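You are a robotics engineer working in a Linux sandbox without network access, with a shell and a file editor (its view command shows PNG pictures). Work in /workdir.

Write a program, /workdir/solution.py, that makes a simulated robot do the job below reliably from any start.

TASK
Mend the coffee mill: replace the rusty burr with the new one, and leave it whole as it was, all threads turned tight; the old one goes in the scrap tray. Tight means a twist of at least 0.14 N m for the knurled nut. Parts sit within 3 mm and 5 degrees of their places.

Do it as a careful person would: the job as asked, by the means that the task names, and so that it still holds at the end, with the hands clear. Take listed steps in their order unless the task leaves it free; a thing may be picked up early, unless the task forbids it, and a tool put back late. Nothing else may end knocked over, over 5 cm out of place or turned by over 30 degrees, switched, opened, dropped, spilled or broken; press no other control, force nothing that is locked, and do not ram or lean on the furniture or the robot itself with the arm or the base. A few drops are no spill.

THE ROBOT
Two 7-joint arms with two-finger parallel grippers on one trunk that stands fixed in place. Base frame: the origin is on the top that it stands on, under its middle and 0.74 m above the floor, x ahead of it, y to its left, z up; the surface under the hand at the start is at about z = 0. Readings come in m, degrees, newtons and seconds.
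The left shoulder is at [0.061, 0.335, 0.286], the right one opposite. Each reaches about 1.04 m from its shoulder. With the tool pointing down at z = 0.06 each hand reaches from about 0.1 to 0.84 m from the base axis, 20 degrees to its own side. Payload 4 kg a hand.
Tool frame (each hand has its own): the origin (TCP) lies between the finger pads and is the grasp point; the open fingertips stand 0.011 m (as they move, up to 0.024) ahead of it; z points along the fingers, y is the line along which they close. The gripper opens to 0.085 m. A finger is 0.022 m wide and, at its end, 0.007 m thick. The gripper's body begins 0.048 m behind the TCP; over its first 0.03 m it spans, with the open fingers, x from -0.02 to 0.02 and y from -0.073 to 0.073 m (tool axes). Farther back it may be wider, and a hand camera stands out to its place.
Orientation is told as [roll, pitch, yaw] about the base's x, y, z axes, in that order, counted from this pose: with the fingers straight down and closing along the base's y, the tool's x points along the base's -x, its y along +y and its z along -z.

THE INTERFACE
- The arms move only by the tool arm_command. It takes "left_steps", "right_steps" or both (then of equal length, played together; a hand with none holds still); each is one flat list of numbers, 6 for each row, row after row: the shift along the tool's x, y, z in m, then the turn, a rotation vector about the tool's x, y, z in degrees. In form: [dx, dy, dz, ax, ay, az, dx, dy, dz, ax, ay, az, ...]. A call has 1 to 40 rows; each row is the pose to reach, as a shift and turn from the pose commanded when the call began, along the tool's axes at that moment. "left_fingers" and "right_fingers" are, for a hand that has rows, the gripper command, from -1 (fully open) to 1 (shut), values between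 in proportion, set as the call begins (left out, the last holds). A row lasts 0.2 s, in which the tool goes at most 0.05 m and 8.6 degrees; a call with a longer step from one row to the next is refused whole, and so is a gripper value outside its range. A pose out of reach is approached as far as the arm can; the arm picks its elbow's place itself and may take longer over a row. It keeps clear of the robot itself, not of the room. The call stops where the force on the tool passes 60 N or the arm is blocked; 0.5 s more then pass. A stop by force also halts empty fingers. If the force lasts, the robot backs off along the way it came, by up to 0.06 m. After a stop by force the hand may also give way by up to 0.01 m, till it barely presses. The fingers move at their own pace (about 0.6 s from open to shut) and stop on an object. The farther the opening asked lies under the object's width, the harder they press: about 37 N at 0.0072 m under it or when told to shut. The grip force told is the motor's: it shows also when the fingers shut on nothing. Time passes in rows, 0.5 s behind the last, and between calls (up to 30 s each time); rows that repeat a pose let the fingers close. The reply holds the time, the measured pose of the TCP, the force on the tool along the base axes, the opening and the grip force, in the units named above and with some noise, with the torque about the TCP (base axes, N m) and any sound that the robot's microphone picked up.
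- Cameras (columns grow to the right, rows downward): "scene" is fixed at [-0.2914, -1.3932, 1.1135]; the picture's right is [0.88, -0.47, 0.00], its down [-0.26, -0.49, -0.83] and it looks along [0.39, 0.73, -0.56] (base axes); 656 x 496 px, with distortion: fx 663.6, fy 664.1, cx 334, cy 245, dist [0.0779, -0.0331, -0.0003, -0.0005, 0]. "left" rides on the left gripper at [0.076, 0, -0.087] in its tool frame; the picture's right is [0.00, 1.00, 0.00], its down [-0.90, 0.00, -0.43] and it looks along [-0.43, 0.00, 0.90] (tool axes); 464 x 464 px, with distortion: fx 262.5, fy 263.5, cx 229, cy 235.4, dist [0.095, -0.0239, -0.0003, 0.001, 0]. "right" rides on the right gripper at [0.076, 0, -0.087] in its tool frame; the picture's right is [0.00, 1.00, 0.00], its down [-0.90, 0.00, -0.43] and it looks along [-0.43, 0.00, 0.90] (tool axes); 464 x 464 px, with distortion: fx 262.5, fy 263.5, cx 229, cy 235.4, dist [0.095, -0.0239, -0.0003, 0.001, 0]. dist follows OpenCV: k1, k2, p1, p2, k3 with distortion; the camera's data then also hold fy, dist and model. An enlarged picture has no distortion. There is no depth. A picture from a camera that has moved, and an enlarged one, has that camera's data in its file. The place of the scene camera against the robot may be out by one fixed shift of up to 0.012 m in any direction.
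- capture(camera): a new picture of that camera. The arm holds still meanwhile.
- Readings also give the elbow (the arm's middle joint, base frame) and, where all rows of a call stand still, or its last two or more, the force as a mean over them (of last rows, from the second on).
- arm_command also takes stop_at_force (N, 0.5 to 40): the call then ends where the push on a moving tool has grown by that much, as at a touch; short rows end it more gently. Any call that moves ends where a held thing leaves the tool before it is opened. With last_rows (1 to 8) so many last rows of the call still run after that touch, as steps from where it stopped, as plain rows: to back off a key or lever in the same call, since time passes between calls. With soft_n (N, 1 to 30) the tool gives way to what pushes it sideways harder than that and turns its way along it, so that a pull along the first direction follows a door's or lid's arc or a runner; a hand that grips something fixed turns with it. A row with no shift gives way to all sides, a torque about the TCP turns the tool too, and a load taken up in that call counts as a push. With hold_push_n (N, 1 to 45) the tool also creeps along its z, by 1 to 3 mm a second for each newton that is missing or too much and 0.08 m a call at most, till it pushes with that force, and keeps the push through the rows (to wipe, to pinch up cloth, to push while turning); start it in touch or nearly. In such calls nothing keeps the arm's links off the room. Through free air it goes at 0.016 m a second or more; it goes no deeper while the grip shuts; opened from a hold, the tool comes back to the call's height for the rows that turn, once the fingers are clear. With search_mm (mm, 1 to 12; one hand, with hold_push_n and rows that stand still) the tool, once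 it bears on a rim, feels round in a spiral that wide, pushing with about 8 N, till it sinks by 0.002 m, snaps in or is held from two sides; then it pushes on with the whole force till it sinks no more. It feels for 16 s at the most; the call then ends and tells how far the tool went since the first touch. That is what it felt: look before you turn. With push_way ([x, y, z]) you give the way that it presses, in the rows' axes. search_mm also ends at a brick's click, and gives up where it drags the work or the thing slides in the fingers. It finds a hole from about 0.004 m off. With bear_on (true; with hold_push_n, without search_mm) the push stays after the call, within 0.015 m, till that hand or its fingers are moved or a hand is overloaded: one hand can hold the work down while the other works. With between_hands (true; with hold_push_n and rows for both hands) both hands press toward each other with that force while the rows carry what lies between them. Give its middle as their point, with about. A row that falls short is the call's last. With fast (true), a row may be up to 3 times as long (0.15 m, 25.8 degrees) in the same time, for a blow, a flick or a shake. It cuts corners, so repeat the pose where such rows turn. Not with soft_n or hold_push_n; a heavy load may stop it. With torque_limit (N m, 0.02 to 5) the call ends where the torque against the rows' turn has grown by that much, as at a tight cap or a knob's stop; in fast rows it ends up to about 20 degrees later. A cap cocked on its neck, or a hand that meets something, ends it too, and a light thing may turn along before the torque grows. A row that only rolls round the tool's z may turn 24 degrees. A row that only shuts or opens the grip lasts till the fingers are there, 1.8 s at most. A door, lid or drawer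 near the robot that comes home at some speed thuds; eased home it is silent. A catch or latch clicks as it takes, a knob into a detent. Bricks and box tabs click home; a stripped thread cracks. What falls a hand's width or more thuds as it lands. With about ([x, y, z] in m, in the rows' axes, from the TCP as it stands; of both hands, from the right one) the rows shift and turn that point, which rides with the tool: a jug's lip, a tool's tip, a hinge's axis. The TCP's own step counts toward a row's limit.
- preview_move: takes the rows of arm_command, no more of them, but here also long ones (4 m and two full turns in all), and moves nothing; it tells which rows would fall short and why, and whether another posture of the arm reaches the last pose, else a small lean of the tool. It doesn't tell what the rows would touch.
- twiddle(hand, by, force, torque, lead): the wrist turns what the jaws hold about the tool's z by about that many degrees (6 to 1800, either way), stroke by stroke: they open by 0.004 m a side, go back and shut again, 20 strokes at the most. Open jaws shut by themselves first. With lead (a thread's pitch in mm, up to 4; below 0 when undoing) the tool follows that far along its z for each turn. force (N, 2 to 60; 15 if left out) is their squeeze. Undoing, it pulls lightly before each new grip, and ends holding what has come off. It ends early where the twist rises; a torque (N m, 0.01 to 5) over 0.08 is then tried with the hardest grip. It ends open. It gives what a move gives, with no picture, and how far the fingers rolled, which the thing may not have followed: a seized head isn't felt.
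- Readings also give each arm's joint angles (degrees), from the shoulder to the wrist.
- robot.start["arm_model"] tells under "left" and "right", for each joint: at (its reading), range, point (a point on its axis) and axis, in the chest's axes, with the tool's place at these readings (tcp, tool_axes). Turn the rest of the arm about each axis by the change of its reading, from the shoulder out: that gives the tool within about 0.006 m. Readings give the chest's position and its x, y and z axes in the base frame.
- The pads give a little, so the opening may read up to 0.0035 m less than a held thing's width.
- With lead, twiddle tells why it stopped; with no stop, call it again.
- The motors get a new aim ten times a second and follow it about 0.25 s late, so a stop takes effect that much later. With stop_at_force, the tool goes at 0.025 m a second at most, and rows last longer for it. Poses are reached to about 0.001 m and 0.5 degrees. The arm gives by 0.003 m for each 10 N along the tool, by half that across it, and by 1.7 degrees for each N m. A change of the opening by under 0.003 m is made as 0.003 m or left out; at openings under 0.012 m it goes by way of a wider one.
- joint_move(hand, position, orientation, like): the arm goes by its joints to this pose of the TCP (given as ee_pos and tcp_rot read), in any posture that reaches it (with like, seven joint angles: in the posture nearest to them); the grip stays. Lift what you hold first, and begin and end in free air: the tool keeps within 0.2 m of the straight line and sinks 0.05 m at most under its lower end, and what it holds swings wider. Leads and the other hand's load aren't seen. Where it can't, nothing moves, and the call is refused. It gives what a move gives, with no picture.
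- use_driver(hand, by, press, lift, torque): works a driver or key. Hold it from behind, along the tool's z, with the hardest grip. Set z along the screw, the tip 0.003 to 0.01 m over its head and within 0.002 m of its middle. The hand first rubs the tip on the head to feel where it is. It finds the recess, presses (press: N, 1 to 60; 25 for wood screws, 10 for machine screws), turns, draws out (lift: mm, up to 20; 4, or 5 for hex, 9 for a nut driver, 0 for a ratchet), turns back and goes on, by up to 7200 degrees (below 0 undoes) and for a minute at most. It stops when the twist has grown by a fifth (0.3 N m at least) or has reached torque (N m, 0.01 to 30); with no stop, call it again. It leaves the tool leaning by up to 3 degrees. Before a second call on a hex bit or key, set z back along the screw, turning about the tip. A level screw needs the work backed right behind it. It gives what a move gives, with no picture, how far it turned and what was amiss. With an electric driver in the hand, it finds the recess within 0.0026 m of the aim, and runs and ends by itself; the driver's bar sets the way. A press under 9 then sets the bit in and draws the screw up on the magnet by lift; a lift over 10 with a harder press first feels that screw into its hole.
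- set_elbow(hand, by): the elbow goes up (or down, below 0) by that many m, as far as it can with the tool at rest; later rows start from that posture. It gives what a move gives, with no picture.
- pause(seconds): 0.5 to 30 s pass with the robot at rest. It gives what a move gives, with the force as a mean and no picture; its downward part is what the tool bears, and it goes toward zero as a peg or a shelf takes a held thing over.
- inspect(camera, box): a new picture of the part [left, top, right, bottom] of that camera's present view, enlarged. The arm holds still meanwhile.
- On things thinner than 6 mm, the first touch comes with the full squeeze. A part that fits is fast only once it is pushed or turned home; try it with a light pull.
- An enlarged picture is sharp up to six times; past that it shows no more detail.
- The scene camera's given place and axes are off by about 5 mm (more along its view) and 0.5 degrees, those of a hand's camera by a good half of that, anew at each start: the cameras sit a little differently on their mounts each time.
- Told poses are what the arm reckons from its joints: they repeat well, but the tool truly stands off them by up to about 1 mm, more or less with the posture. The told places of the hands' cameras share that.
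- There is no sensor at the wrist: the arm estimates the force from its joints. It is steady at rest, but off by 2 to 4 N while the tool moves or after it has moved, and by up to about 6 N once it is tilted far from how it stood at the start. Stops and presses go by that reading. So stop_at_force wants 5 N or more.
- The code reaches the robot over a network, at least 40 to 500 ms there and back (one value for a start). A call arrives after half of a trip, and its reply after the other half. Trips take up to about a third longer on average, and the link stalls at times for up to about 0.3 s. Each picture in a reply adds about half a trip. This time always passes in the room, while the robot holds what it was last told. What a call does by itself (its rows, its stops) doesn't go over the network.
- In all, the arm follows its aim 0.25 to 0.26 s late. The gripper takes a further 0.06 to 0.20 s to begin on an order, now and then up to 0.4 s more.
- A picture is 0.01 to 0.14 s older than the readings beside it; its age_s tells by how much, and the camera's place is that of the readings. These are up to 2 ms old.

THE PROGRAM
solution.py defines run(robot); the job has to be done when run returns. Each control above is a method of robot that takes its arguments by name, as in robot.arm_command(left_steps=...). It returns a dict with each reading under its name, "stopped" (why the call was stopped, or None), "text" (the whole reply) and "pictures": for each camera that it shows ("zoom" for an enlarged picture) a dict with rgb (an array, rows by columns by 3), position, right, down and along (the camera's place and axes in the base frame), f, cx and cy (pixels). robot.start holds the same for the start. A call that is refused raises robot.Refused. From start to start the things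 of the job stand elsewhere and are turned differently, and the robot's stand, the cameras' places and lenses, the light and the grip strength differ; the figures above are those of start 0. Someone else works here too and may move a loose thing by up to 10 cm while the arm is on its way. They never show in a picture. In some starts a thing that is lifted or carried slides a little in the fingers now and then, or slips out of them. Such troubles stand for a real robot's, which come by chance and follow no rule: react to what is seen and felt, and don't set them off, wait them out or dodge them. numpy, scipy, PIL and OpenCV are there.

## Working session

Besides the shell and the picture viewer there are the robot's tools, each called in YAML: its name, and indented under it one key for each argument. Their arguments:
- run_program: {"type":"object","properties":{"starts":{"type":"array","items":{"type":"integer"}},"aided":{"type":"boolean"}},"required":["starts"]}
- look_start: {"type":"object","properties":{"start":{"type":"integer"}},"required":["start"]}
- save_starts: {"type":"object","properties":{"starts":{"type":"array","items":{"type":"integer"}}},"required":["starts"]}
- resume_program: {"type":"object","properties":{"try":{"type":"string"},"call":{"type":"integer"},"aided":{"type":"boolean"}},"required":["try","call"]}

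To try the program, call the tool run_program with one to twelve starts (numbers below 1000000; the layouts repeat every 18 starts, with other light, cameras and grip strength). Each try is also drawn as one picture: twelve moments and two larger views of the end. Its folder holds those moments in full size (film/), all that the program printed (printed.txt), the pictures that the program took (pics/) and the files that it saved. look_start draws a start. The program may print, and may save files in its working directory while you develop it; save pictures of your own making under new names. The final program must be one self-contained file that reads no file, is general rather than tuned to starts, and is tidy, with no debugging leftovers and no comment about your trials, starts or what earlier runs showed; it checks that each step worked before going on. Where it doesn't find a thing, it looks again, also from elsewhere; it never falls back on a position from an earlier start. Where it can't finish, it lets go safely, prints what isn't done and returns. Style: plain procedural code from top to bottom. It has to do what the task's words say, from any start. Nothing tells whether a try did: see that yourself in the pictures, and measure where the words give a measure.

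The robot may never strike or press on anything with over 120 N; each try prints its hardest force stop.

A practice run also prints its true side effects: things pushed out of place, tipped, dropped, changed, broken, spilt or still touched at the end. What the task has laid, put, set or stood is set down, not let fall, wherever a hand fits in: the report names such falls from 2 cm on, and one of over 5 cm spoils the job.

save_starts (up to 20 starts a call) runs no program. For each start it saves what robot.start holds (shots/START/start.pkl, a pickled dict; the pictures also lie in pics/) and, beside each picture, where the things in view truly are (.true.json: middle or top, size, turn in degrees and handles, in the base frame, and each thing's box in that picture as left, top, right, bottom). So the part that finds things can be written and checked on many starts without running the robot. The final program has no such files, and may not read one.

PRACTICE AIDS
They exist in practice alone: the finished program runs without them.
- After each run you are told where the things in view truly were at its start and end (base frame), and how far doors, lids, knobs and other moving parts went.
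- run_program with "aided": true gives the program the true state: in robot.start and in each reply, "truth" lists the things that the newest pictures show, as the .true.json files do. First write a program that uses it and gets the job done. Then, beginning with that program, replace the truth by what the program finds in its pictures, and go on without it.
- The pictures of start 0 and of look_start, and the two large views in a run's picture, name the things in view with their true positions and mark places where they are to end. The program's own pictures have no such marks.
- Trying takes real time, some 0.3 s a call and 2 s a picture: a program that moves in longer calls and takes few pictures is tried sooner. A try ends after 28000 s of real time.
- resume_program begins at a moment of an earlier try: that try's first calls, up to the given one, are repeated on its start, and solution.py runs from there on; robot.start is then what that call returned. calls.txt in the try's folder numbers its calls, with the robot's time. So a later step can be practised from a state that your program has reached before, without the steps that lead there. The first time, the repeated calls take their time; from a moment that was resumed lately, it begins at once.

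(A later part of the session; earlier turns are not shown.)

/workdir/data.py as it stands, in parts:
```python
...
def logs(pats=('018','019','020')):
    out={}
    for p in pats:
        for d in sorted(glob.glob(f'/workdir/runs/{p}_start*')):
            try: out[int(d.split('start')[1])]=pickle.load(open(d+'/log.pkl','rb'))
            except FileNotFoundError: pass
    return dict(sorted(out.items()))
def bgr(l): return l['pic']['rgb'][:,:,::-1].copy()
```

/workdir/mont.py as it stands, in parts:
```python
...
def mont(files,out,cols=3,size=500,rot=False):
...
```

View /workdir/my/fit.png

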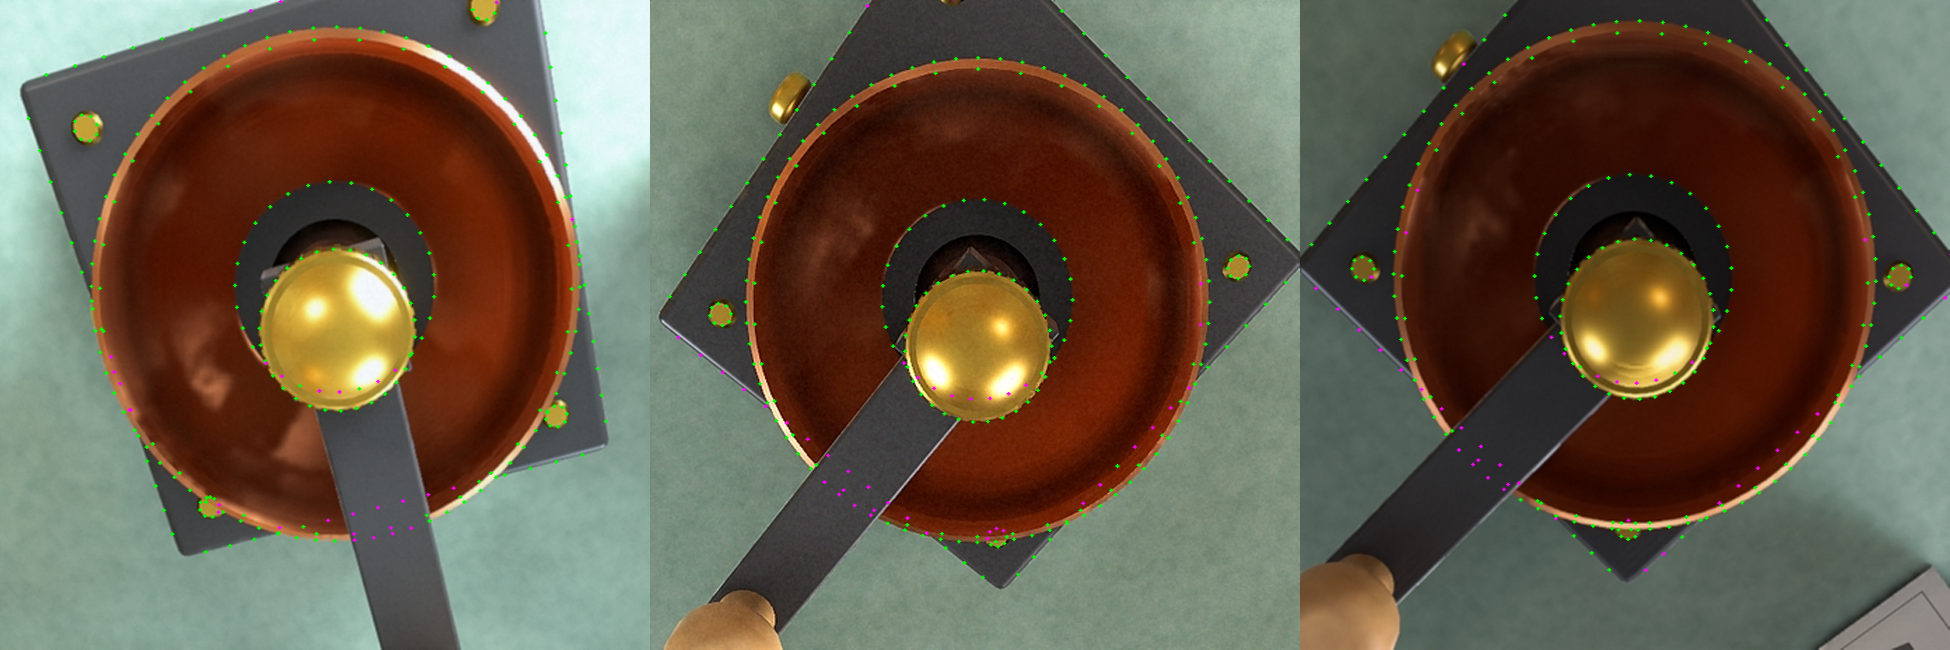

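```bash
cd /workdir && ls && cat src/a_head.py src/b_motion.py
```

```text
body.py
data.py
dv.py
geo.py
lib_dev.py
mont.py
my
pics
runs
shots
solution.py
src
start0
t1.py
"""Mend the coffee mill: nut, crank and hopper off, burrs swapped, all put back and the nut turned tight."""
from types import SimpleNamespace

import cv2
import numpy as np
from scipy import ndimage
from scipy.spatial.transform import Rotation

# ---------------------------------------------------------------- the robot (m, degrees)

HANDS = ("left", "right")
SHOULDER = {"left": np.array([0.061, 0.335, 0.286]), "right": np.array([0.061, -0.335, 0.286])}
UPPER_ARM, FOREARM, WRIST_TO_TCP = 0.421, 0.314, 0.309
FULL_OPENING = 0.085
FINGERS_DOWN = np.diag([-1.0, 1.0, -1.0])
UP = np.array([0.0, 0.0, 1.0])
TRAVEL_Z = 0.37


class Unfinished(Exception):
    """A step could not be done."""


# ---------------------------------------------------------------- poses

def turned(rotvec):
    return Rotation.from_rotvec(rotvec, degrees=True).as_matrix()


def rotvec_of(matrix):
    return Rotation.from_matrix(matrix).as_rotvec(degrees=True)


def heading(angle):
    return np.array([np.cos(np.radians(angle)), np.sin(np.radians(angle)), 0.0])


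def wrapped(angle, period=360.0):
    return (angle + period / 2) % period - period / 2


def at(place, z):
    return np.array([place[0], place[1], z])


def azimuth(hand, place):
    return np.degrees(np.arctan2(place[1] - SHOULDER[hand][1], place[0] - SHOULDER[hand][0]))


def tool_axes(yaw, lean=(0.0, 0.0, 0.0)):
    """Fingers down, turned by yaw about the vertical and then leant by a level rotation vector."""
    return turned(lean) @ turned(yaw * UP) @ FINGERS_DOWN


def yaw_and_lean(axes):
    pivot = np.cross(-UP, axes[:, 2])
    size = np.linalg.norm(pivot)
    lean = pivot / max(size, 1e-9) * np.degrees(np.arctan2(size, -axes[2, 2]))
    upright = turned(-lean) @ axes
    return np.degrees(np.arctan2(-upright[1, 0], -upright[0, 0])), lean


def wrist_turn(hand, place, axes):
    """The tool's yaw against the arm's plane: 180 has the camera outside, 0 and 360 are past the wrist's end."""
    return (yaw_and_lean(axes)[0] - azimuth(hand, place - WRIST_TO_TCP * axes[:, 2])) % 360


def arm_points(hand, place, axes):
    """Elbow and wrist of the arm with its elbow up."""
    shoulder, wrist = SHOULDER[hand], place - WRIST_TO_TCP * axes[:, 2]
    span = np.linalg.norm(wrist - shoulder)
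    along = (wrist - shoulder) / span
    across = UP - along * along[2]
    foot = min((UPPER_ARM ** 2 - FOREARM ** 2 + span ** 2) / (2 * span), UPPER_ARM)
    return shoulder + foot * along + np.sqrt(UPPER_ARM ** 2 - foot ** 2) * across / np.linalg.norm(across), wrist


def overreach(hand, place, axes):
    """How far (m) a pose lies outside of what the arm reaches with ease; below 0 inside."""
    elbow, wrist = arm_points(hand, place, axes)
    span = np.linalg.norm(wrist - SHOULDER[hand])
    forearm = (wrist - elbow) / np.linalg.norm(wrist - elbow)
    bend = np.degrees(np.arccos(np.clip(forearm @ axes[:, 2], -1, 1)))
    return max(span - 0.710, 0.265 - span, 0.17 - np.linalg.norm((wrist - SHOULDER[hand])[:2]), (bend - 108) * 0.004)


def eased(hand, place, axes):
    """The same axes, leant from or to the shoulder just as far as the place asks for."""
    pivot = heading(azimuth(hand, place) - 90)
    leant = [turned(angle * pivot) @ axes for angle in sorted(range(-30, 51, 2), key=abs)]
    return min(leant, key=lambda option: max(overreach(hand, place, option), 0.0))


# ---------------------------------------------------------------- moves

def pose(job, hand):
    turn = Rotation.from_euler("xyz", job.reply[hand + "_tcp_rot"], degrees=True).as_matrix()
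    return np.array(job.reply[hand + "_ee_pos"]), turn @ FINGERS_DOWN


def opening(job, hand):
    return job.reply[hand + "_opening"]


def play(job, hand, path, gap=None, **options):
    """Take the hand through a list of poses. Returns why the robot stopped early, or None."""
    if gap is not None:
        options[hand + "_fingers"] = float(np.clip(1 - 2 * gap / FULL_OPENING, -1, 1))
    for first in range(0, len(path), 40):
        place, axes = pose(job, hand)
        rows = [np.r_[axes.T @ (aim - place), rotvec_of(axes.T @ aim_axes)] for aim, aim_axes in path[first:first + 40]]
        job.reply = job.robot.arm_command(**{hand + "_steps": np.ravel(rows).tolist()}, **options)
        if job.reply["stopped"]:
            break
    return job.reply["stopped"]


def path_between(hand, start, goal, step=0.045, turn=8.0):
    """Poses on a straight line, turning the way that the wrist allows."""
    ends = []
    for place, axes in (start, goal):
        yaw, lean = yaw_and_lean(axes)
        middle = azimuth(hand, place - WRIST_TO_TCP * axes[:, 2]) + 180
        ends.append(np.r_[place, middle + wrapped(yaw - middle), lean])
    change = ends[1] - ends[0]
    count = int(max(1, np.ceil(np.linalg.norm(change[:3]) / step), np.ceil(np.linalg.norm(change[3:]) / turn)))
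    mixes = [ends[0] + share * change for share in np.arange(1, count + 1) / count]
    return [(mix[:3], tool_axes(mix[3], mix[4:])) for mix in mixes]


def move(job, hand, place, axes=None, step=0.045, turn=8.0, wait=0, rest=0, **options):
    """A straight move, with rows at rest before (for the fingers) and after it."""
    start = pose(job, hand)
    path = path_between(hand, start, (place, start[1] if axes is None else axes), step, turn)
    return play(job, hand, [start] * wait + path + path[-1:] * rest, **options)


def swing(job, hand, place, axes):
    """Through free air by the joints, ending with the elbow up and the arm in one upright plane."""
    elbow, wrist = arm_points(hand, place, axes)
    bearing = azimuth(hand, wrist)
    slopes = [np.degrees(np.arctan2(link @ heading(bearing), link[2]))
              for link in (elbow - SHOULDER[hand], wrist - elbow, axes[:, 2])]
    mirror = 1 if hand == "right" else -1
    joints = [mirror * bearing, slopes[0], 0, slopes[1] - slopes[0], 0, (slopes[2] - slopes[1]) % 360,
              mirror * (wrist_turn(hand, place, axes) - 180)]
    angles = Rotation.from_matrix(axes @ FINGERS_DOWN).as_euler("xyz", degrees=True)
    job.reply = job.robot.joint_move(hand=hand, position=place.tolist(), orientation=angles.tolist(),
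                                     like=[float(joint) for joint in joints])
    return job.reply["stopped"]


def travel(job, hand, place, axes, height=TRAVEL_Z):
    """Up, across above everything, and down to the pose."""
    start, start_axes = pose(job, hand)
    stopped = None
    if start[2] < height - 0.01:
        stopped = move(job, hand, at(start, height), eased(hand, at(start, height), start_axes))
    above = at(place, max(place[2], height))
    stopped = stopped or swing(job, hand, above, eased(hand, above, axes))
    if place[2] < height:
        stopped = stopped or move(job, hand, place, axes)
    if stopped or np.linalg.norm(pose(job, hand)[0] - place) > 0.02:
        raise Unfinished(f"the {hand} hand did not get to {np.round(place, 3)}: {stopped}")
```

```bash
cd /workdir && cat src/c_vision.py src/z_dev.py body.py data.py dv.py t1.py mont.py
```

```text
# ---------------------------------------------------------------- pictures

def view_of(picture, hand, hand_pose, gap):
    """A picture with its camera's data, and the hand that it rode on."""
    rgb = np.asarray(picture["rgb"], np.float32)
    axes = np.array([picture["right"], picture["down"], picture["along"]], float).T
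    return SimpleNamespace(
        rgb=rgb, position=np.array(picture["position"], float), axes=Rotation.from_matrix(axes).as_matrix(),
        focal=np.array([picture["f"], picture.get("fy", picture["f"])]), middle=np.array([picture["cx"], picture["cy"]]),
        bend=np.array(picture.get("dist", [0.0] * 5), float), hand=hand, hand_pose=hand_pose, gap=gap,
        mount=np.zeros(6))


def camera_pose(view):
    """The camera's place and axes, put right by what is known of its mount."""
    return view.position + view.axes @ view.mount[:3], view.axes @ turned(view.mount[3:])


def pixels(view, points):
    place, axes = camera_pose(view)
    local = (points - place) @ axes
    x, y = np.moveaxis(np.clip(local[..., :2] / np.maximum(local[..., 2:], 1e-3), -1.3, 1.3), -1, 0)
    k1, k2, p1, p2 = view.bend[:4]
    square = x * x + y * y
    stretch = 1 + k1 * square + k2 * square ** 2
    bent = np.stack([x * stretch + 2 * p1 * x * y + p2 * (square + 2 * x * x),
                     y * stretch + 2 * p2 * x * y + p1 * (square + 2 * y * y)], -1)
    return bent * view.focal + view.middle


def sampled(image, spots):
    """The image at a 2-d array of pixel positions, zero outside of it."""
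    return cv2.remap(image, np.ascontiguousarray(spots, np.float32), None, cv2.INTER_LINEAR)


def blurred(image, sigma):
    return cv2.GaussianBlur(image, (0, 0), sigma)


def level_grid(middle, reach, cell, z):
    """Points of a level square, indexed by x and then y."""
    steps = np.arange(-round(reach / cell), round(reach / cell) + 1) * cell
    x, y = np.meshgrid(middle[0] + steps, middle[1] + steps, indexing="ij")
    return np.stack([x, y, np.full_like(x, z)], -1)


def tints(view):
    """How green and how red each pixel is, whatever the brightness."""
    red, green, blue = np.moveaxis(np.log(blurred(view.rgb, 0.8) + 12), -1, 0)
    return green - (red + blue) / 2, red - green


def bare_table(view):
    """Mask of the pixels that show the table's smooth green top."""
    greenness = tints(view)[0]
    smooth = np.log(blurred(view.rgb, 0.9) + 25)
    slope = np.hypot(*np.gradient(smooth, axis=(0, 1))).max(-1)
    likely = (greenness > 0.05) & (slope < 0.02)
    if likely.mean() < 0.02:
        return np.zeros(likely.shape, np.float32)
    usual = np.median(greenness[likely])
    mask = (greenness > 0.4 * usual) & (greenness < 1.75 * usual) & (slope < 0.022 + 2 * np.median(slope[likely]))
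    patches, count = ndimage.label(cv2.morphologyEx(mask.astype(np.uint8), cv2.MORPH_OPEN, np.ones((7, 7))))
    return ((np.bincount(patches.ravel()) > 500)[patches] & (patches > 0)).astype(np.float32)


# ---------------------------------------------------------------- finding a shape by its edges
# A shape is an array of edge points, each with its direction: x, y, z, dx, dy, dz.

def ring(radius, z, x=0.0, y=0.0, count=40):
    angles = np.arange(count) * 2 * np.pi / count
    cos, sin, zero = np.cos(angles), np.sin(angles), np.zeros(count)
    return np.c_[x + radius * cos, y + radius * sin, z + zero, -sin, cos, zero]


def line(start, end, count=10):
    start, way = np.array(start, float), np.subtract(end, start)
    shares = (np.arange(count)[:, None] + 0.5) / count
    return np.c_[start + shares * way, np.tile(way / np.linalg.norm(way), (count, 1))]


def oblong(half_x, half_y, z, corner=0.0, count=10):
    sides = [line((corner - half_x, sign * half_y, z), (half_x - corner, sign * half_y, z), count) for sign in (-1, 1)]
    sides += [line((sign * half_x, corner - half_y, z), (sign * half_x, half_y - corner, z), count) for sign in (-1, 1)]
    return np.vstack(sides)


def upright(place, yaw):
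    return np.array(place, float), turned(yaw * UP)


def yaw_of(thing):
    return np.degrees(np.arctan2(thing[1][1, 0], thing[1][0, 0]))


def tilt_of(thing):
    return np.degrees(np.arccos(np.clip(thing[1][2, 2], -1, 1)))


def match_maps(view, shape, middle, reach, cell, yaws):
    """How well an upright shape's level edges match the picture, for each yaw, x and y."""
    margin = int(np.linalg.norm(shape[:, :2], axis=1).max() / cell) + 2
    size = 2 * round(reach / cell) + 1
    depth = np.linalg.norm(view.position - middle)
    image = blurred(view.rgb, max(0.3, 0.4 * cell * view.focal[0] / depth))
    inside = cv2.erode(np.ones(image.shape[:2], np.float32), np.ones((9, 9)), borderValue=0)
    maps = np.zeros((len(yaws), size, size), np.float32)
    for z in np.unique(shape[:, 2]):
        spots = pixels(view, level_grid(middle, (size // 2 + margin) * cell, cell, middle[2] + z))
        slope_x, slope_y = np.gradient(sampled(image, spots), axis=(0, 1))
        flow = ((slope_x + 1j * slope_y) ** 2).sum(-1) * (sampled(inside, spots) > 0.99)
        flow /= np.abs(flow) + 60
        real, imaginary = blurred(flow.real.copy(), 0.7), blurred(flow.imag.copy(), 0.7)
        level = shape[shape[:, 2] == z]
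        for index, yaw in enumerate(yaws):
            turn = np.exp(1j * np.radians(yaw))
            offsets, ways = (level[:, 0] + 1j * level[:, 1]) * turn / cell, ((level[:, 3] + 1j * level[:, 4]) * turn) ** 2
            for offset, way in zip(offsets, ways.astype(np.complex64)):
                x, y = margin + round(offset.real), margin + round(offset.imag)
                maps[index] -= way.real * real[x:x + size, y:y + size] + way.imag * imaginary[x:x + size, y:y + size]
    return maps / len(shape)


def best_matches(maps, middle, cell, yaws, count):
    """The highest separate peaks of match maps, as upright poses."""
    best = maps.max(0)
    peaks = np.argwhere(best == ndimage.maximum_filter(best, 9))
    peaks = peaks[np.argsort(-best[tuple(peaks.T)])[:count]]
    return [upright(middle + np.r_[peak - len(best) // 2, 0] * cell, yaws[maps[:, peak[0], peak[1]].argmax()])
            for peak in peaks]


def edge_offsets(view, shape, thing, window):
    """For each point of a placed shape: where it is, the way across its edge, how far off the picture's edge
    lies that way, and how distinct that edge is (0 to 1)."""
    points, ways = thing[0] + shape[:, :3] @ thing[1].T, shape[:, 3:] @ thing[1].T
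    sights = points - camera_pose(view)[0]
    across = np.cross(sights, ways)
    across /= np.linalg.norm(across, axis=1, keepdims=True)
    pixel = np.median(sights @ view.axes[:, 2]) / view.focal[0]
    step = max(window / 12, pixel / 2)
    steps = np.arange(-int(window / step) - 2, int(window / step) + 3) * step
    probes = points[:, None] + steps[:, None] * across[:, None]
    image = blurred(view.rgb, max(0.7, 0.8 * step / pixel))
    spots = [pixels(view, probes + slide * pixel * ways[:, None]) for slide in (-2, 0, 2)]
    slopes = np.linalg.norm(np.gradient(np.mean([sampled(image, spot) for spot in spots], 0), axis=1), axis=-1)
    slopes *= max(1, pixel / step)
    is_peak = (slopes[:, 1:-1] >= slopes[:, :-2]) & (slopes[:, 1:-1] > slopes[:, 2:])
    rating = np.sqrt(slopes[:, 1:-1]) * is_peak * np.exp(-0.7 * (steps[1:-1] / window) ** 2)
    peak = rating.argmax(1) + 1
    before, top, after = (slopes[np.arange(len(peak)), peak + shift] for shift in (-1, 0, 1))
    offsets = steps[peak] + step * np.clip((after - before) / (2 * np.maximum(2 * top - before - after, 1e-6)), -1, 1)
    seen = ((spots[1] > 3) & (spots[1] < np.array(view.rgb.shape[1::-1]) - 4)).all((1, 2)) & is_peak.any(1)
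    return points, across, offsets, np.clip((top - 2) / 6, 0, 1) * seen


def fitted(views, shape, thing, slack, windows, mount_slack=None):
    """Move a shape onto the pictures' edges. slack tells how far it may be off (3 shifts in m, 3 turns in
    degrees); with mount_slack the camera's mount is fitted as well. Returns the pose and the share of edges found."""
    free_mount = mount_slack is not None
    stiffness = 0.001 / np.r_[slack, mount_slack if free_mount else np.ones(6)]
    change, start, mount = np.zeros(12), thing, views[0].mount
    for window in np.repeat(windows, 2):
        rows, offsets, weights = [], [], []
        for view in views:
            points, across, offset, weight = edge_offsets(view, shape, thing, window)
            place, axes = camera_pose(view)
            camera = -np.c_[across @ axes, np.radians(np.cross(points - place, across)) @ axes] * free_mount
            rows.append(np.c_[across, np.radians(np.cross(points - thing[0], across)), camera])
            offsets.append(offset)
            weights.append(weight)
        rows, offsets, weights = np.vstack(rows), np.concatenate(offsets), np.concatenate(weights)
        step = np.zeros(12)
        for scale in (1.0, 0.6, 0.4, 0.3):
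            trust = weights / (1 + ((offsets - rows @ step) / (scale * window)) ** 2) ** 2
            step = np.linalg.solve(rows.T * trust @ rows + np.diag(stiffness ** 2),
                                   rows.T * trust @ offsets - stiffness ** 2 * change)
        change += step
        thing = start[0] + change[:3], turned(change[3:6]) @ start[1]
        if free_mount:
            for view in views:
                view.mount = mount + change[6:]
    return thing, np.mean(weights * (np.abs(offsets - rows @ step) < 0.4 * windows[-1]))


# ---------------------------------------------------------------- dev
import pickle, json
def trace(*a):
    with open('trace.txt','a') as f: print(*a,file=f)
def show(job,h,tag=''):
    r=job.reply
    trace(f"{tag} {h} t={r['t']} pos {r[h+'_ee_pos']} rot {r[h+'_tcp_rot']} F {r[h+'_contact_force']} open {r[h+'_opening']} {r[h+'_finger_force']} J {r[h+'_joint angles']} stop {r['stopped']}")
def truth_of(r): return {t['name']:t for t in r.get('truth',[])}
def run(robot):
    job=SimpleNamespace(robot=robot,reply=robot.start); T=truth_of(robot.start); log=[]
    def keep(tag,h,r,cam):
        T.update(truth_of(r)); log.append(dict(tag=tag,hand=h,pic=r['pictures'][cam],pose=pose(job,h),truth=truth_of(r),opening=opening(job,h)))
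    for h in HANDS: keep('survey',h,robot.start,h)
    try:
        for a,r,z,lean in ((30,0.33,0.50,10),(18,0.60,0.48,35),(-25,0.55,0.48,30),(-75,0.42,0.48,20)):
            for h,s in (('left',-1),('right',1)):
                p=at(SHOULDER[h]+r*heading(s*a),z); R=tool_axes(s*a+180,lean*heading(s*a-90))
                travel(job,h,p,R); show(job,h,'survey'); keep('survey',h,robot.capture(camera=h),h)
        M=np.array(T['coffee mill']['centre']); B=np.array(T['new burr']['centre']); Y=np.array(T['handmill scrap']['top'])
        h=min(HANDS,key=lambda h:max(abs(np.linalg.norm((q-SHOULDER[h])[:2])-0.48) for q in (M,B,Y)))
        trace('hand',h,M,B,Y)
        def zoom(tag,P,half):
            p,R=pose(job,h); c=log[0 if h=='left' else 1]['pic']; p0,R0=log[0 if h=='left' else 1]['pose']
            d=R0@R.T@(P-p)+p0-c['position']; z=d@c['along']; x,y=d@c['right']/z,d@c['down']/z; k=1+c['dist'][0]*(x*x+y*y)
            u,v=c['cx']+c['f']*x*k,c['cy']+c['fy']*y*k; w=c['f']*half/z
            u,v=np.clip([u,v],w,463-w)
            keep(tag,h,robot.inspect(camera=h,box=[int(u-w),int(v-w),int(u+w),int(v+w)]),'zoom')
        for rel in (180,90,270):
            yaw=azimuth(h,M)+rel; p=at(M,0.33)+0.045*heading(yaw); R=eased(h,p,tool_axes(yaw))
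            travel(job,h,p,R,0.33 if rel!=180 else TRAVEL_Z); show(job,h,'mill'); keep('mill',h,robot.capture(camera=h),h); zoom('millz',at(M,0.18),0.07)
        yaw=azimuth(h,B)+180; p=at(B,0.37)
        travel(job,h,p,eased(h,p,tool_axes(yaw))); show(job,h,'burr'); keep('burr',h,robot.capture(camera=h),h); zoom('burrz',at(B,0.04),0.07)
        p=at(B,0.16)
        move(job,h,p,eased(h,p,tool_axes(yaw))); show(job,h,'burr'); keep('burrn',h,robot.capture(camera=h),h); zoom('burrnz',at(B,0.05),0.05)
        yaw=azimuth(h,Y)+180; p=at(Y,0.30)
        travel(job,h,p,eased(h,p,tool_axes(yaw))); show(job,h,'tray'); keep('tray',h,robot.capture(camera=h),h)
    except Exception as e:
        print('ERR',repr(e))
    pickle.dump(dict(log=log,T=T),open('log.pkl','wb'))
import pickle,glob,numpy as np
def logs(pats=('018','019','020')):
    out={}
    for p in pats:
        for d in sorted(glob.glob(f'/workdir/runs/{p}_start*')):
            try: out[int(d.split('start')[1])]=pickle.load(open(d+'/log.pkl','rb'))
            except FileNotFoundError: pass
    return dict(sorted(out.items()))
def bgr(l): return l['pic']['rgb'][:,:,::-1].copy()
import sys
src=''.join(open(f'/workdir/src/{n}.py').read() for n in ('a_head','b_motion','c_vision'))
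import glob
for f in sorted(glob.glob('/workdir/src/[d-y]_*.py')): src+=open(f).read()
exec(compile(src,'sol','exec'))
from data import *
import mont
def V(l): return view_of(l['pic'],l['hand'],l['pose'],l['opening'])
def rect(v,c,yaw,z,reach,cell):
    G=level_grid((0,0),reach,cell,z)@turned(yaw*UP).T+at(c,0)
    return sampled(v.rgb,pixels(v,G)).transpose(1,0,2)[::-1]
def grid(im,reach,cell,step,label=''):
    im=np.ascontiguousarray(np.clip(im[:,:,::-1],0,255).astype(np.uint8)); n=im.shape[0]//2
    for k in range(-int(reach/step),int(reach/step)+1):
        for j in range(-int(reach/step),int(reach/step)+1):
            cv2.circle(im,(int(round(n+k*step/cell)),int(round(n+j*step/cell))),2 if k==0 or j==0 else 1,(255,255,0),-1)
    cv2.putText(im,label,(3,16),0,0.55,(0,255,255),1); return im
def draw(v,shape,thing,window=None,scale=1,label=''):
    im=cv2.resize(np.clip(v.rgb[:,:,::-1],0,255).astype(np.uint8),None,fx=scale,fy=scale,interpolation=cv2.INTER_CUBIC)
    P=thing[0]+shape[:,:3]@thing[1].T; good=np.ones(len(P),bool)
    if window:
        _,_,o,w=edge_offsets(v,shape,thing,window); good=(w>0.5)&(abs(o)<0.4*window)
    for (u,w),g in zip((pixels(v,P)+0.5)*scale-0.5,good): cv2.circle(im,(int(u*16),int(w*16)),20,(0,255,0) if g else (255,0,255),-1,cv2.LINE_AA,4)
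    cv2.putText(im,label,(3,16),0,0.55,(0,255,255),1); return im
def bundle(groups,make,dims,sig,slack,mount_slack,windows,pix=False,verbose=True):
    """groups: list of [views, thing]; make(dims)->shape. Joint LS of shared dims."""
    names=list(dims); d=np.array([dims[n] for n in names],float); d0=d.copy(); sg=np.array([sig.get(n,0.002) for n in names]); nd=len(d)
    duv=np.zeros(2)
    for w in windows:
        sh=make(dict(zip(names,d))); D=[]
        for k in range(nd):
            e=d.copy(); e[k]+=1e-5; D.append((make(dict(zip(names,e)))[:,:3]-sh[:,:3])/1e-5)
        D=np.array(D); A=np.diag(np.r_[(0.001/sg)**2,1e-12,1e-12]); b=np.r_[-(0.001/sg)**2*(d-d0),0,0]; Q=[]
        for g in groups:
            vs,th=g[:2]
            th,q=fitted(vs,sh,th,slack,[w*2,w],mount_slack); g[1]=th; Q.append(q)
            J=[];O=[];W=[]
            for v in vs:
                P,m,o,wt=edge_offsets(v,sh,th,w); C,ax=camera_pose(v)
                px=(((P-C)@ax[:,2])/v.focal[0])[:,None]*(m@ax[:,:2])*(v.bend[0]!=0)*pix
                J.append(np.c_[np.einsum('knj,nj->nk',D@th[1].T,m),px,m,np.radians(np.cross(P-th[0],m)),-np.c_[m@ax,np.radians(np.cross(P-C,m))@ax]*(mount_slack is not None)]); O.append(o); W.append(wt/(1+(o/(0.4*w))**2)**2)
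            J=np.vstack(J);O=np.concatenate(O);W=np.concatenate(W)
            H=J.T*W@J; r=J.T*W@O; n=nd+2
            H[n:,n:]+=np.diag((0.001/np.r_[slack,mount_slack if mount_slack is not None else np.ones(6)])**2)
            K=H[:n,n:]@np.linalg.inv(H[n:,n:]); A+=H[:n,:n]-K@H[n:,:n]; b+=r[:n]-K@r[n:]
        x=np.linalg.solve(A,b); d+=x[:nd]; duv+=x[nd:]
        for g in groups:
            for v in g[0]:
                if v.bend[0]!=0: v.middle=v.middle+x[nd:]
        if verbose: print(w,'q',round(np.mean(Q),3),'duv',np.round(duv,2),{n:round(x*1000,2) for n,x in zip(names,d.tolist())})
    return dict(zip(names,d))
from dv import *
L=logs(); ims=[]
def make(d):
    return np.vstack([oblong(d['p'],d['p'],d['pz'],0.004,16)]+[ring(d['sr'],d['sz'],x*d['s'],y*d['s'],8) for x in (-1,1) for y in (-1,1)]+[ring(d['ro'],d['roz'],count=72),ring(d['ri'],d['riz'],count=36),ring(d['n'],d['nz'],count=30),ring(d['t'],d['tz'],count=30)])
dims=dict(p=0.063,pz=0.112,sr=0.0032,sz=0.114,s=0.05,ro=0.0507,roz=0.174,ri=0.0485,riz=0.174,n=0.0137,nz=0.206,t=0.0245,tz=0.137)
G=[]
for s in L:
    T=L[s]['T']['coffee mill']
    G.append([[V(l) for l in L[s]['log'] if l['tag'] in('mill','millz')],upright(at(T['centre'],0),T['yaw'])])
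    G[-1][1]=fitted(G[-1][0],make(dims),G[-1][1],[0.02,0.02,0.001,0.05,0.05,10],[0.006,0.003],[0.003,0.003,0.003,0.4,0.4,0.4])[0]
d=bundle(G,make,dims,dict(pz=0.0002,roz=0.0005),[0.02,0.02,1e-5,0.01,0.01,10],[0.003,0.003,0.003,0.4,0.4,0.4],[0.0015,0.0015,0.001,0.001,0.001],True)
M=np.array([g[0][0].mount for g in G])*[1e3,1e3,1e3,1,1,1]; print(M.mean(0).round(2),M.std(0).round(2))
E=np.array([(g[1][0]-at(L[s]['T']['coffee mill']['centre'],0))*1e3 for s,g in zip(L,G)]); print(E.mean(0).round(2),E.std(0).round(2))
for g in G[0],G[5],G[11]: ims+=[draw(v,make(d),g[1],0.001,1.4) for v in g[0][1:2]]
mont.mont(ims,'my/fit.png',3,650)
import sys,cv2,numpy as np,glob,os
def mont(files,out,cols=3,size=500,rot=False):
    ims=[]
    for f in files:
        i=cv2.imread(f) if isinstance(f,str) else f
        if rot: i=np.ascontiguousarray(i[::-1,::-1])
        s=size/max(i.shape[:2]); i=cv2.resize(i,None,fx=s,fy=s,interpolation=cv2.INTER_CUBIC if s>1 else cv2.INTER_AREA)
        c=np.zeros((size,size,3),np.uint8); c[:min(size,i.shape[0]),:min(size,i.shape[1])]=i[:size,:size]
        if isinstance(f,str): cv2.putText(c,os.path.basename(f)[:-4],(3,14),0,0.45,(0,255,255),1)
        ims.append(c)
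    while len(ims)%cols: ims.append(np.zeros_like(ims[0]))
    cv2.imwrite(out,np.vstack([np.hstack(ims[i:i+cols]) for i in range(0,len(ims),cols)]))
if __name__=='__main__':
    a=sys.argv[1:]; rot=False
    if a[0]=='-r': rot=True; a=a[1:]
    mont(a[3:],a[0],int(a[1]),int(a[2]),rot)
```

```bash
cd /workdir && ls runs | tr '\n' ' ' && ls runs/011_start0 runs/011_start0/pics | head -80 && cat > t2.py <<'E'
from dv import *
L=logs(); ims=[]
for s in (0,5,12):
    ls=L[s]['log']
    for tag,k in (('survey',3),('mill',0),('millz',0),('burrz',0)):
        l=[l for l in ls if l['tag']==tag][k]; ims.append(bgr(l))
mont.mont(ims,'my/a.png',4,400)
E
python t2.py
```

```text
002_start0 003_start0 004_start5 005_start5 006_start5 007_start5 008_start0 009_start0 010_start0 011_start0 012_start0 013_start0 014_start0 015_start0 016_start0 016_start12 016_start5 016_start8 017_start0 017_start12 017_start5 017_start8 018_start12 018_start5 018_start8 019_start0 019_start1 019_start10 019_start11 019_start13 019_start14 019_start2 019_start3 019_start4 019_start6 019_start7 019_start9 020_start15 020_start16 020_start17 runs/011_start0:
calls.txt
film
film.png
pics
printed.txt
solution.py

runs/011_start0/pics:
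210_right.json
210_right.png
212_right.json
212_right.png
215_right.json
215_right.png
216_zoom.json
216_zoom.png
220_right.json
220_right.png
221_zoom.json
221_zoom.png
224_right.json
224_right.png
226_right.json
226_right.png
228_right.json
228_right.png
230_right.json
230_right.png
233_right.json
233_right.png
235_right.json
235_right.png
238_right.json
238_right.png
240_right.json
240_right.png
241_zoom.json
241_zoom.png
244_right.json
244_right.png
245_zoom.json
245_zoom.png
249_right.json
249_right.png
251_right.json
251_right.png
253_right.json
253_right.png
254_zoom.json
254_zoom.png
256_right.json
256_right.png
259_right.json
259_right.png
263_right.json
263_right.png
266_right.json
266_right.png
269_right.json
269_right.png
272_right.json
272_right.png
275_right.json
275_right.png
279_right.json
279_right.png
280_zoom.json
280_zoom.png
285_right.json
285_right.png
288_right.json
288_right.png
289_zoom.json
289_zoom.png
```

View /workdir/my/a.png

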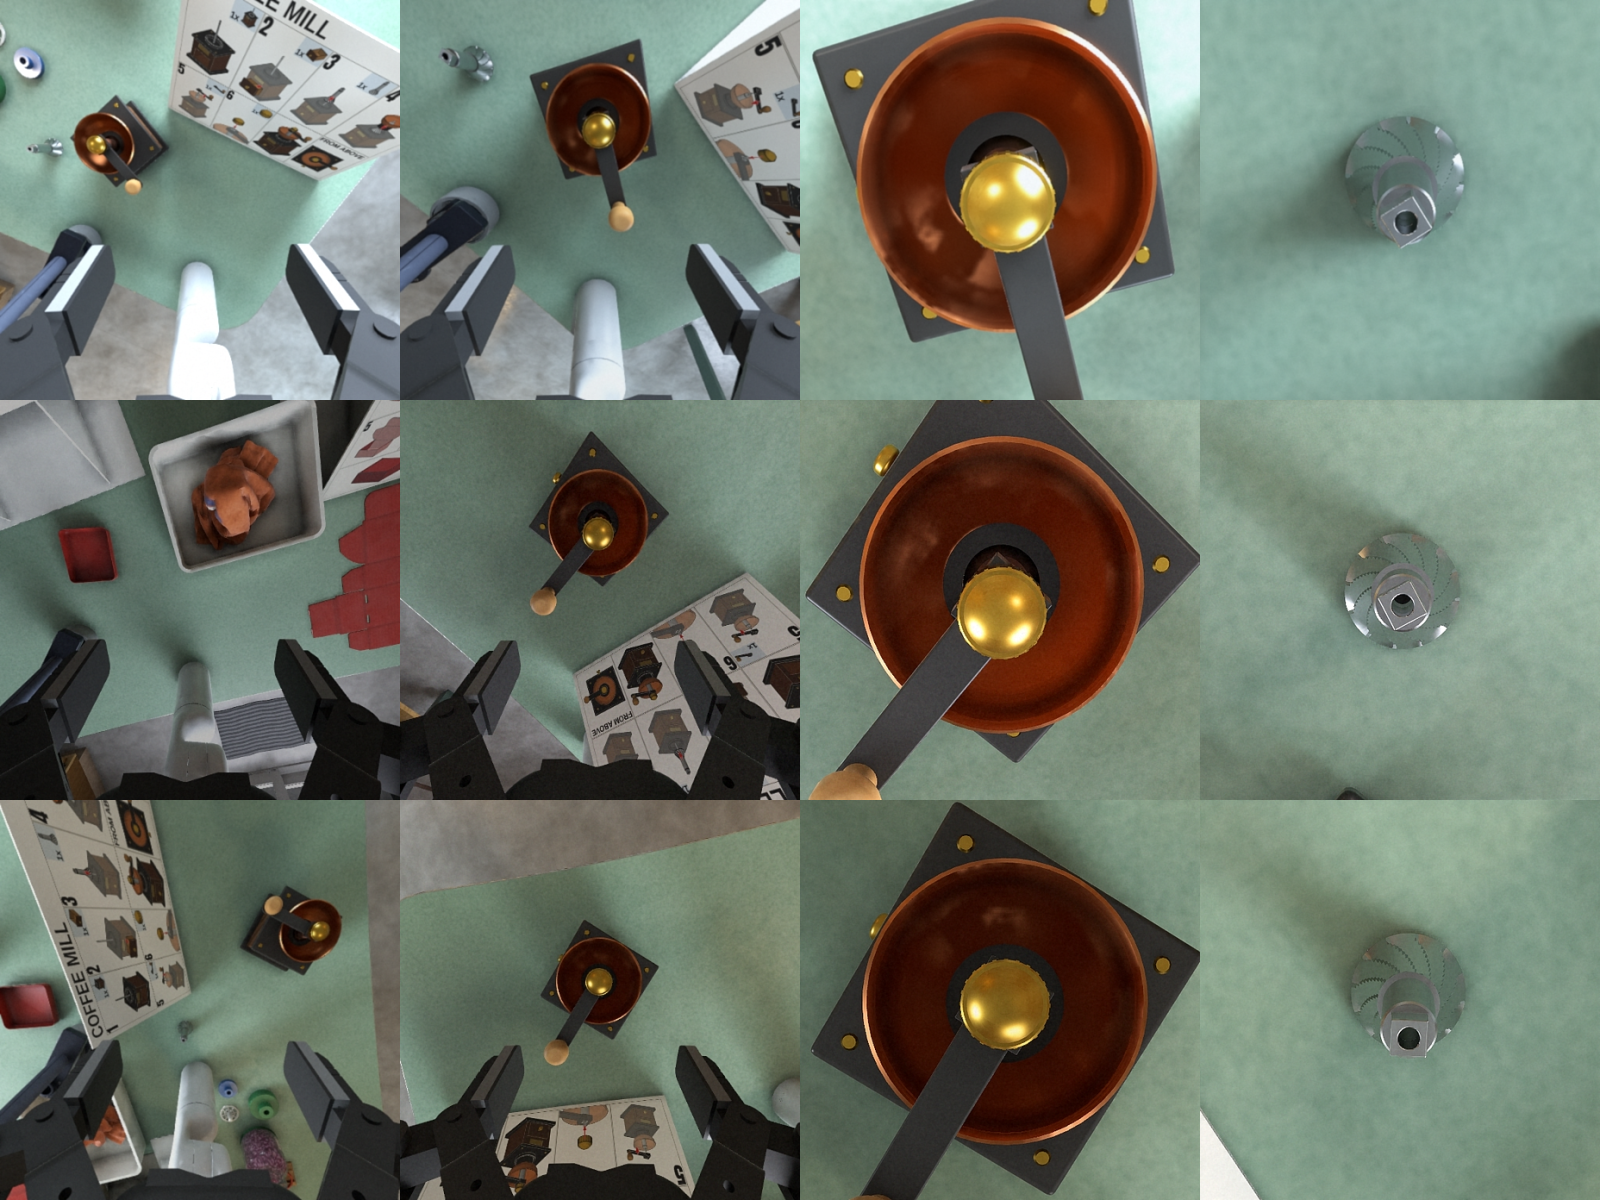

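View /workdir/start0/pics/000_scene.png

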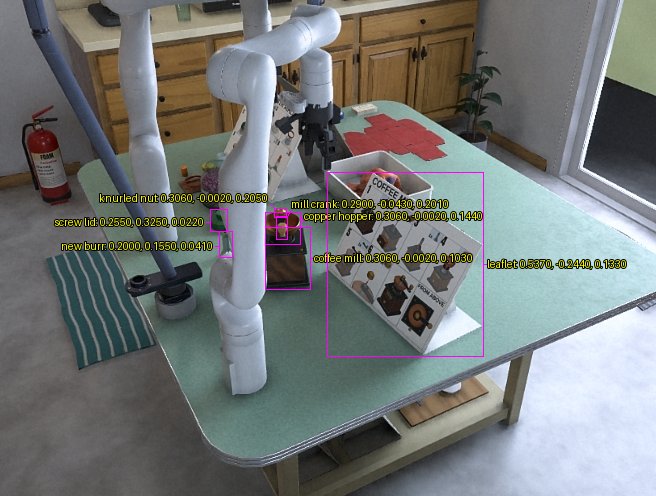

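```bash
cd /workdir && ls runs/009_start0/pics runs/010_start0/pics | grep png | tr '\n' ' '; python mont.py my/a.png 6 300 $(ls runs/011_start0/pics/*.png); python mont.py my/b.png 6 300 $(ls runs/010_start0/pics/*.png)
```

```text
066_right.png 068_right.png 069_zoom.png 070_zoom.png 076_right.png 079_right.png 080_zoom.png 084_right.png 085_zoom.png 088_right.png 090_right.png 091_zoom.png 094_right.png 097_right.png 100_right.png 101_zoom.png 105_right.png 106_zoom.png 109_right.png 112_right.png 114_right.png 116_right.png 118_right.png 122_right.png 125_right.png 128_right.png 129_zoom.png 130_zoom.png 134_right.png 136_right.png 138_right.png 139_zoom.png 141_zoom.png 143_right.png 148_right.png 150_right.png 154_right.png 157_right.png 159_right.png 162_right.png 163_zoom.png 164_zoom.png 169_right.png 170_zoom.png 173_right.png 174_zoom.png 176_right.png 178_right.png 179_zoom.png 183_right.png 187_right.png 191_right.png 196_right.png 200_right.png 204_right.png 
```

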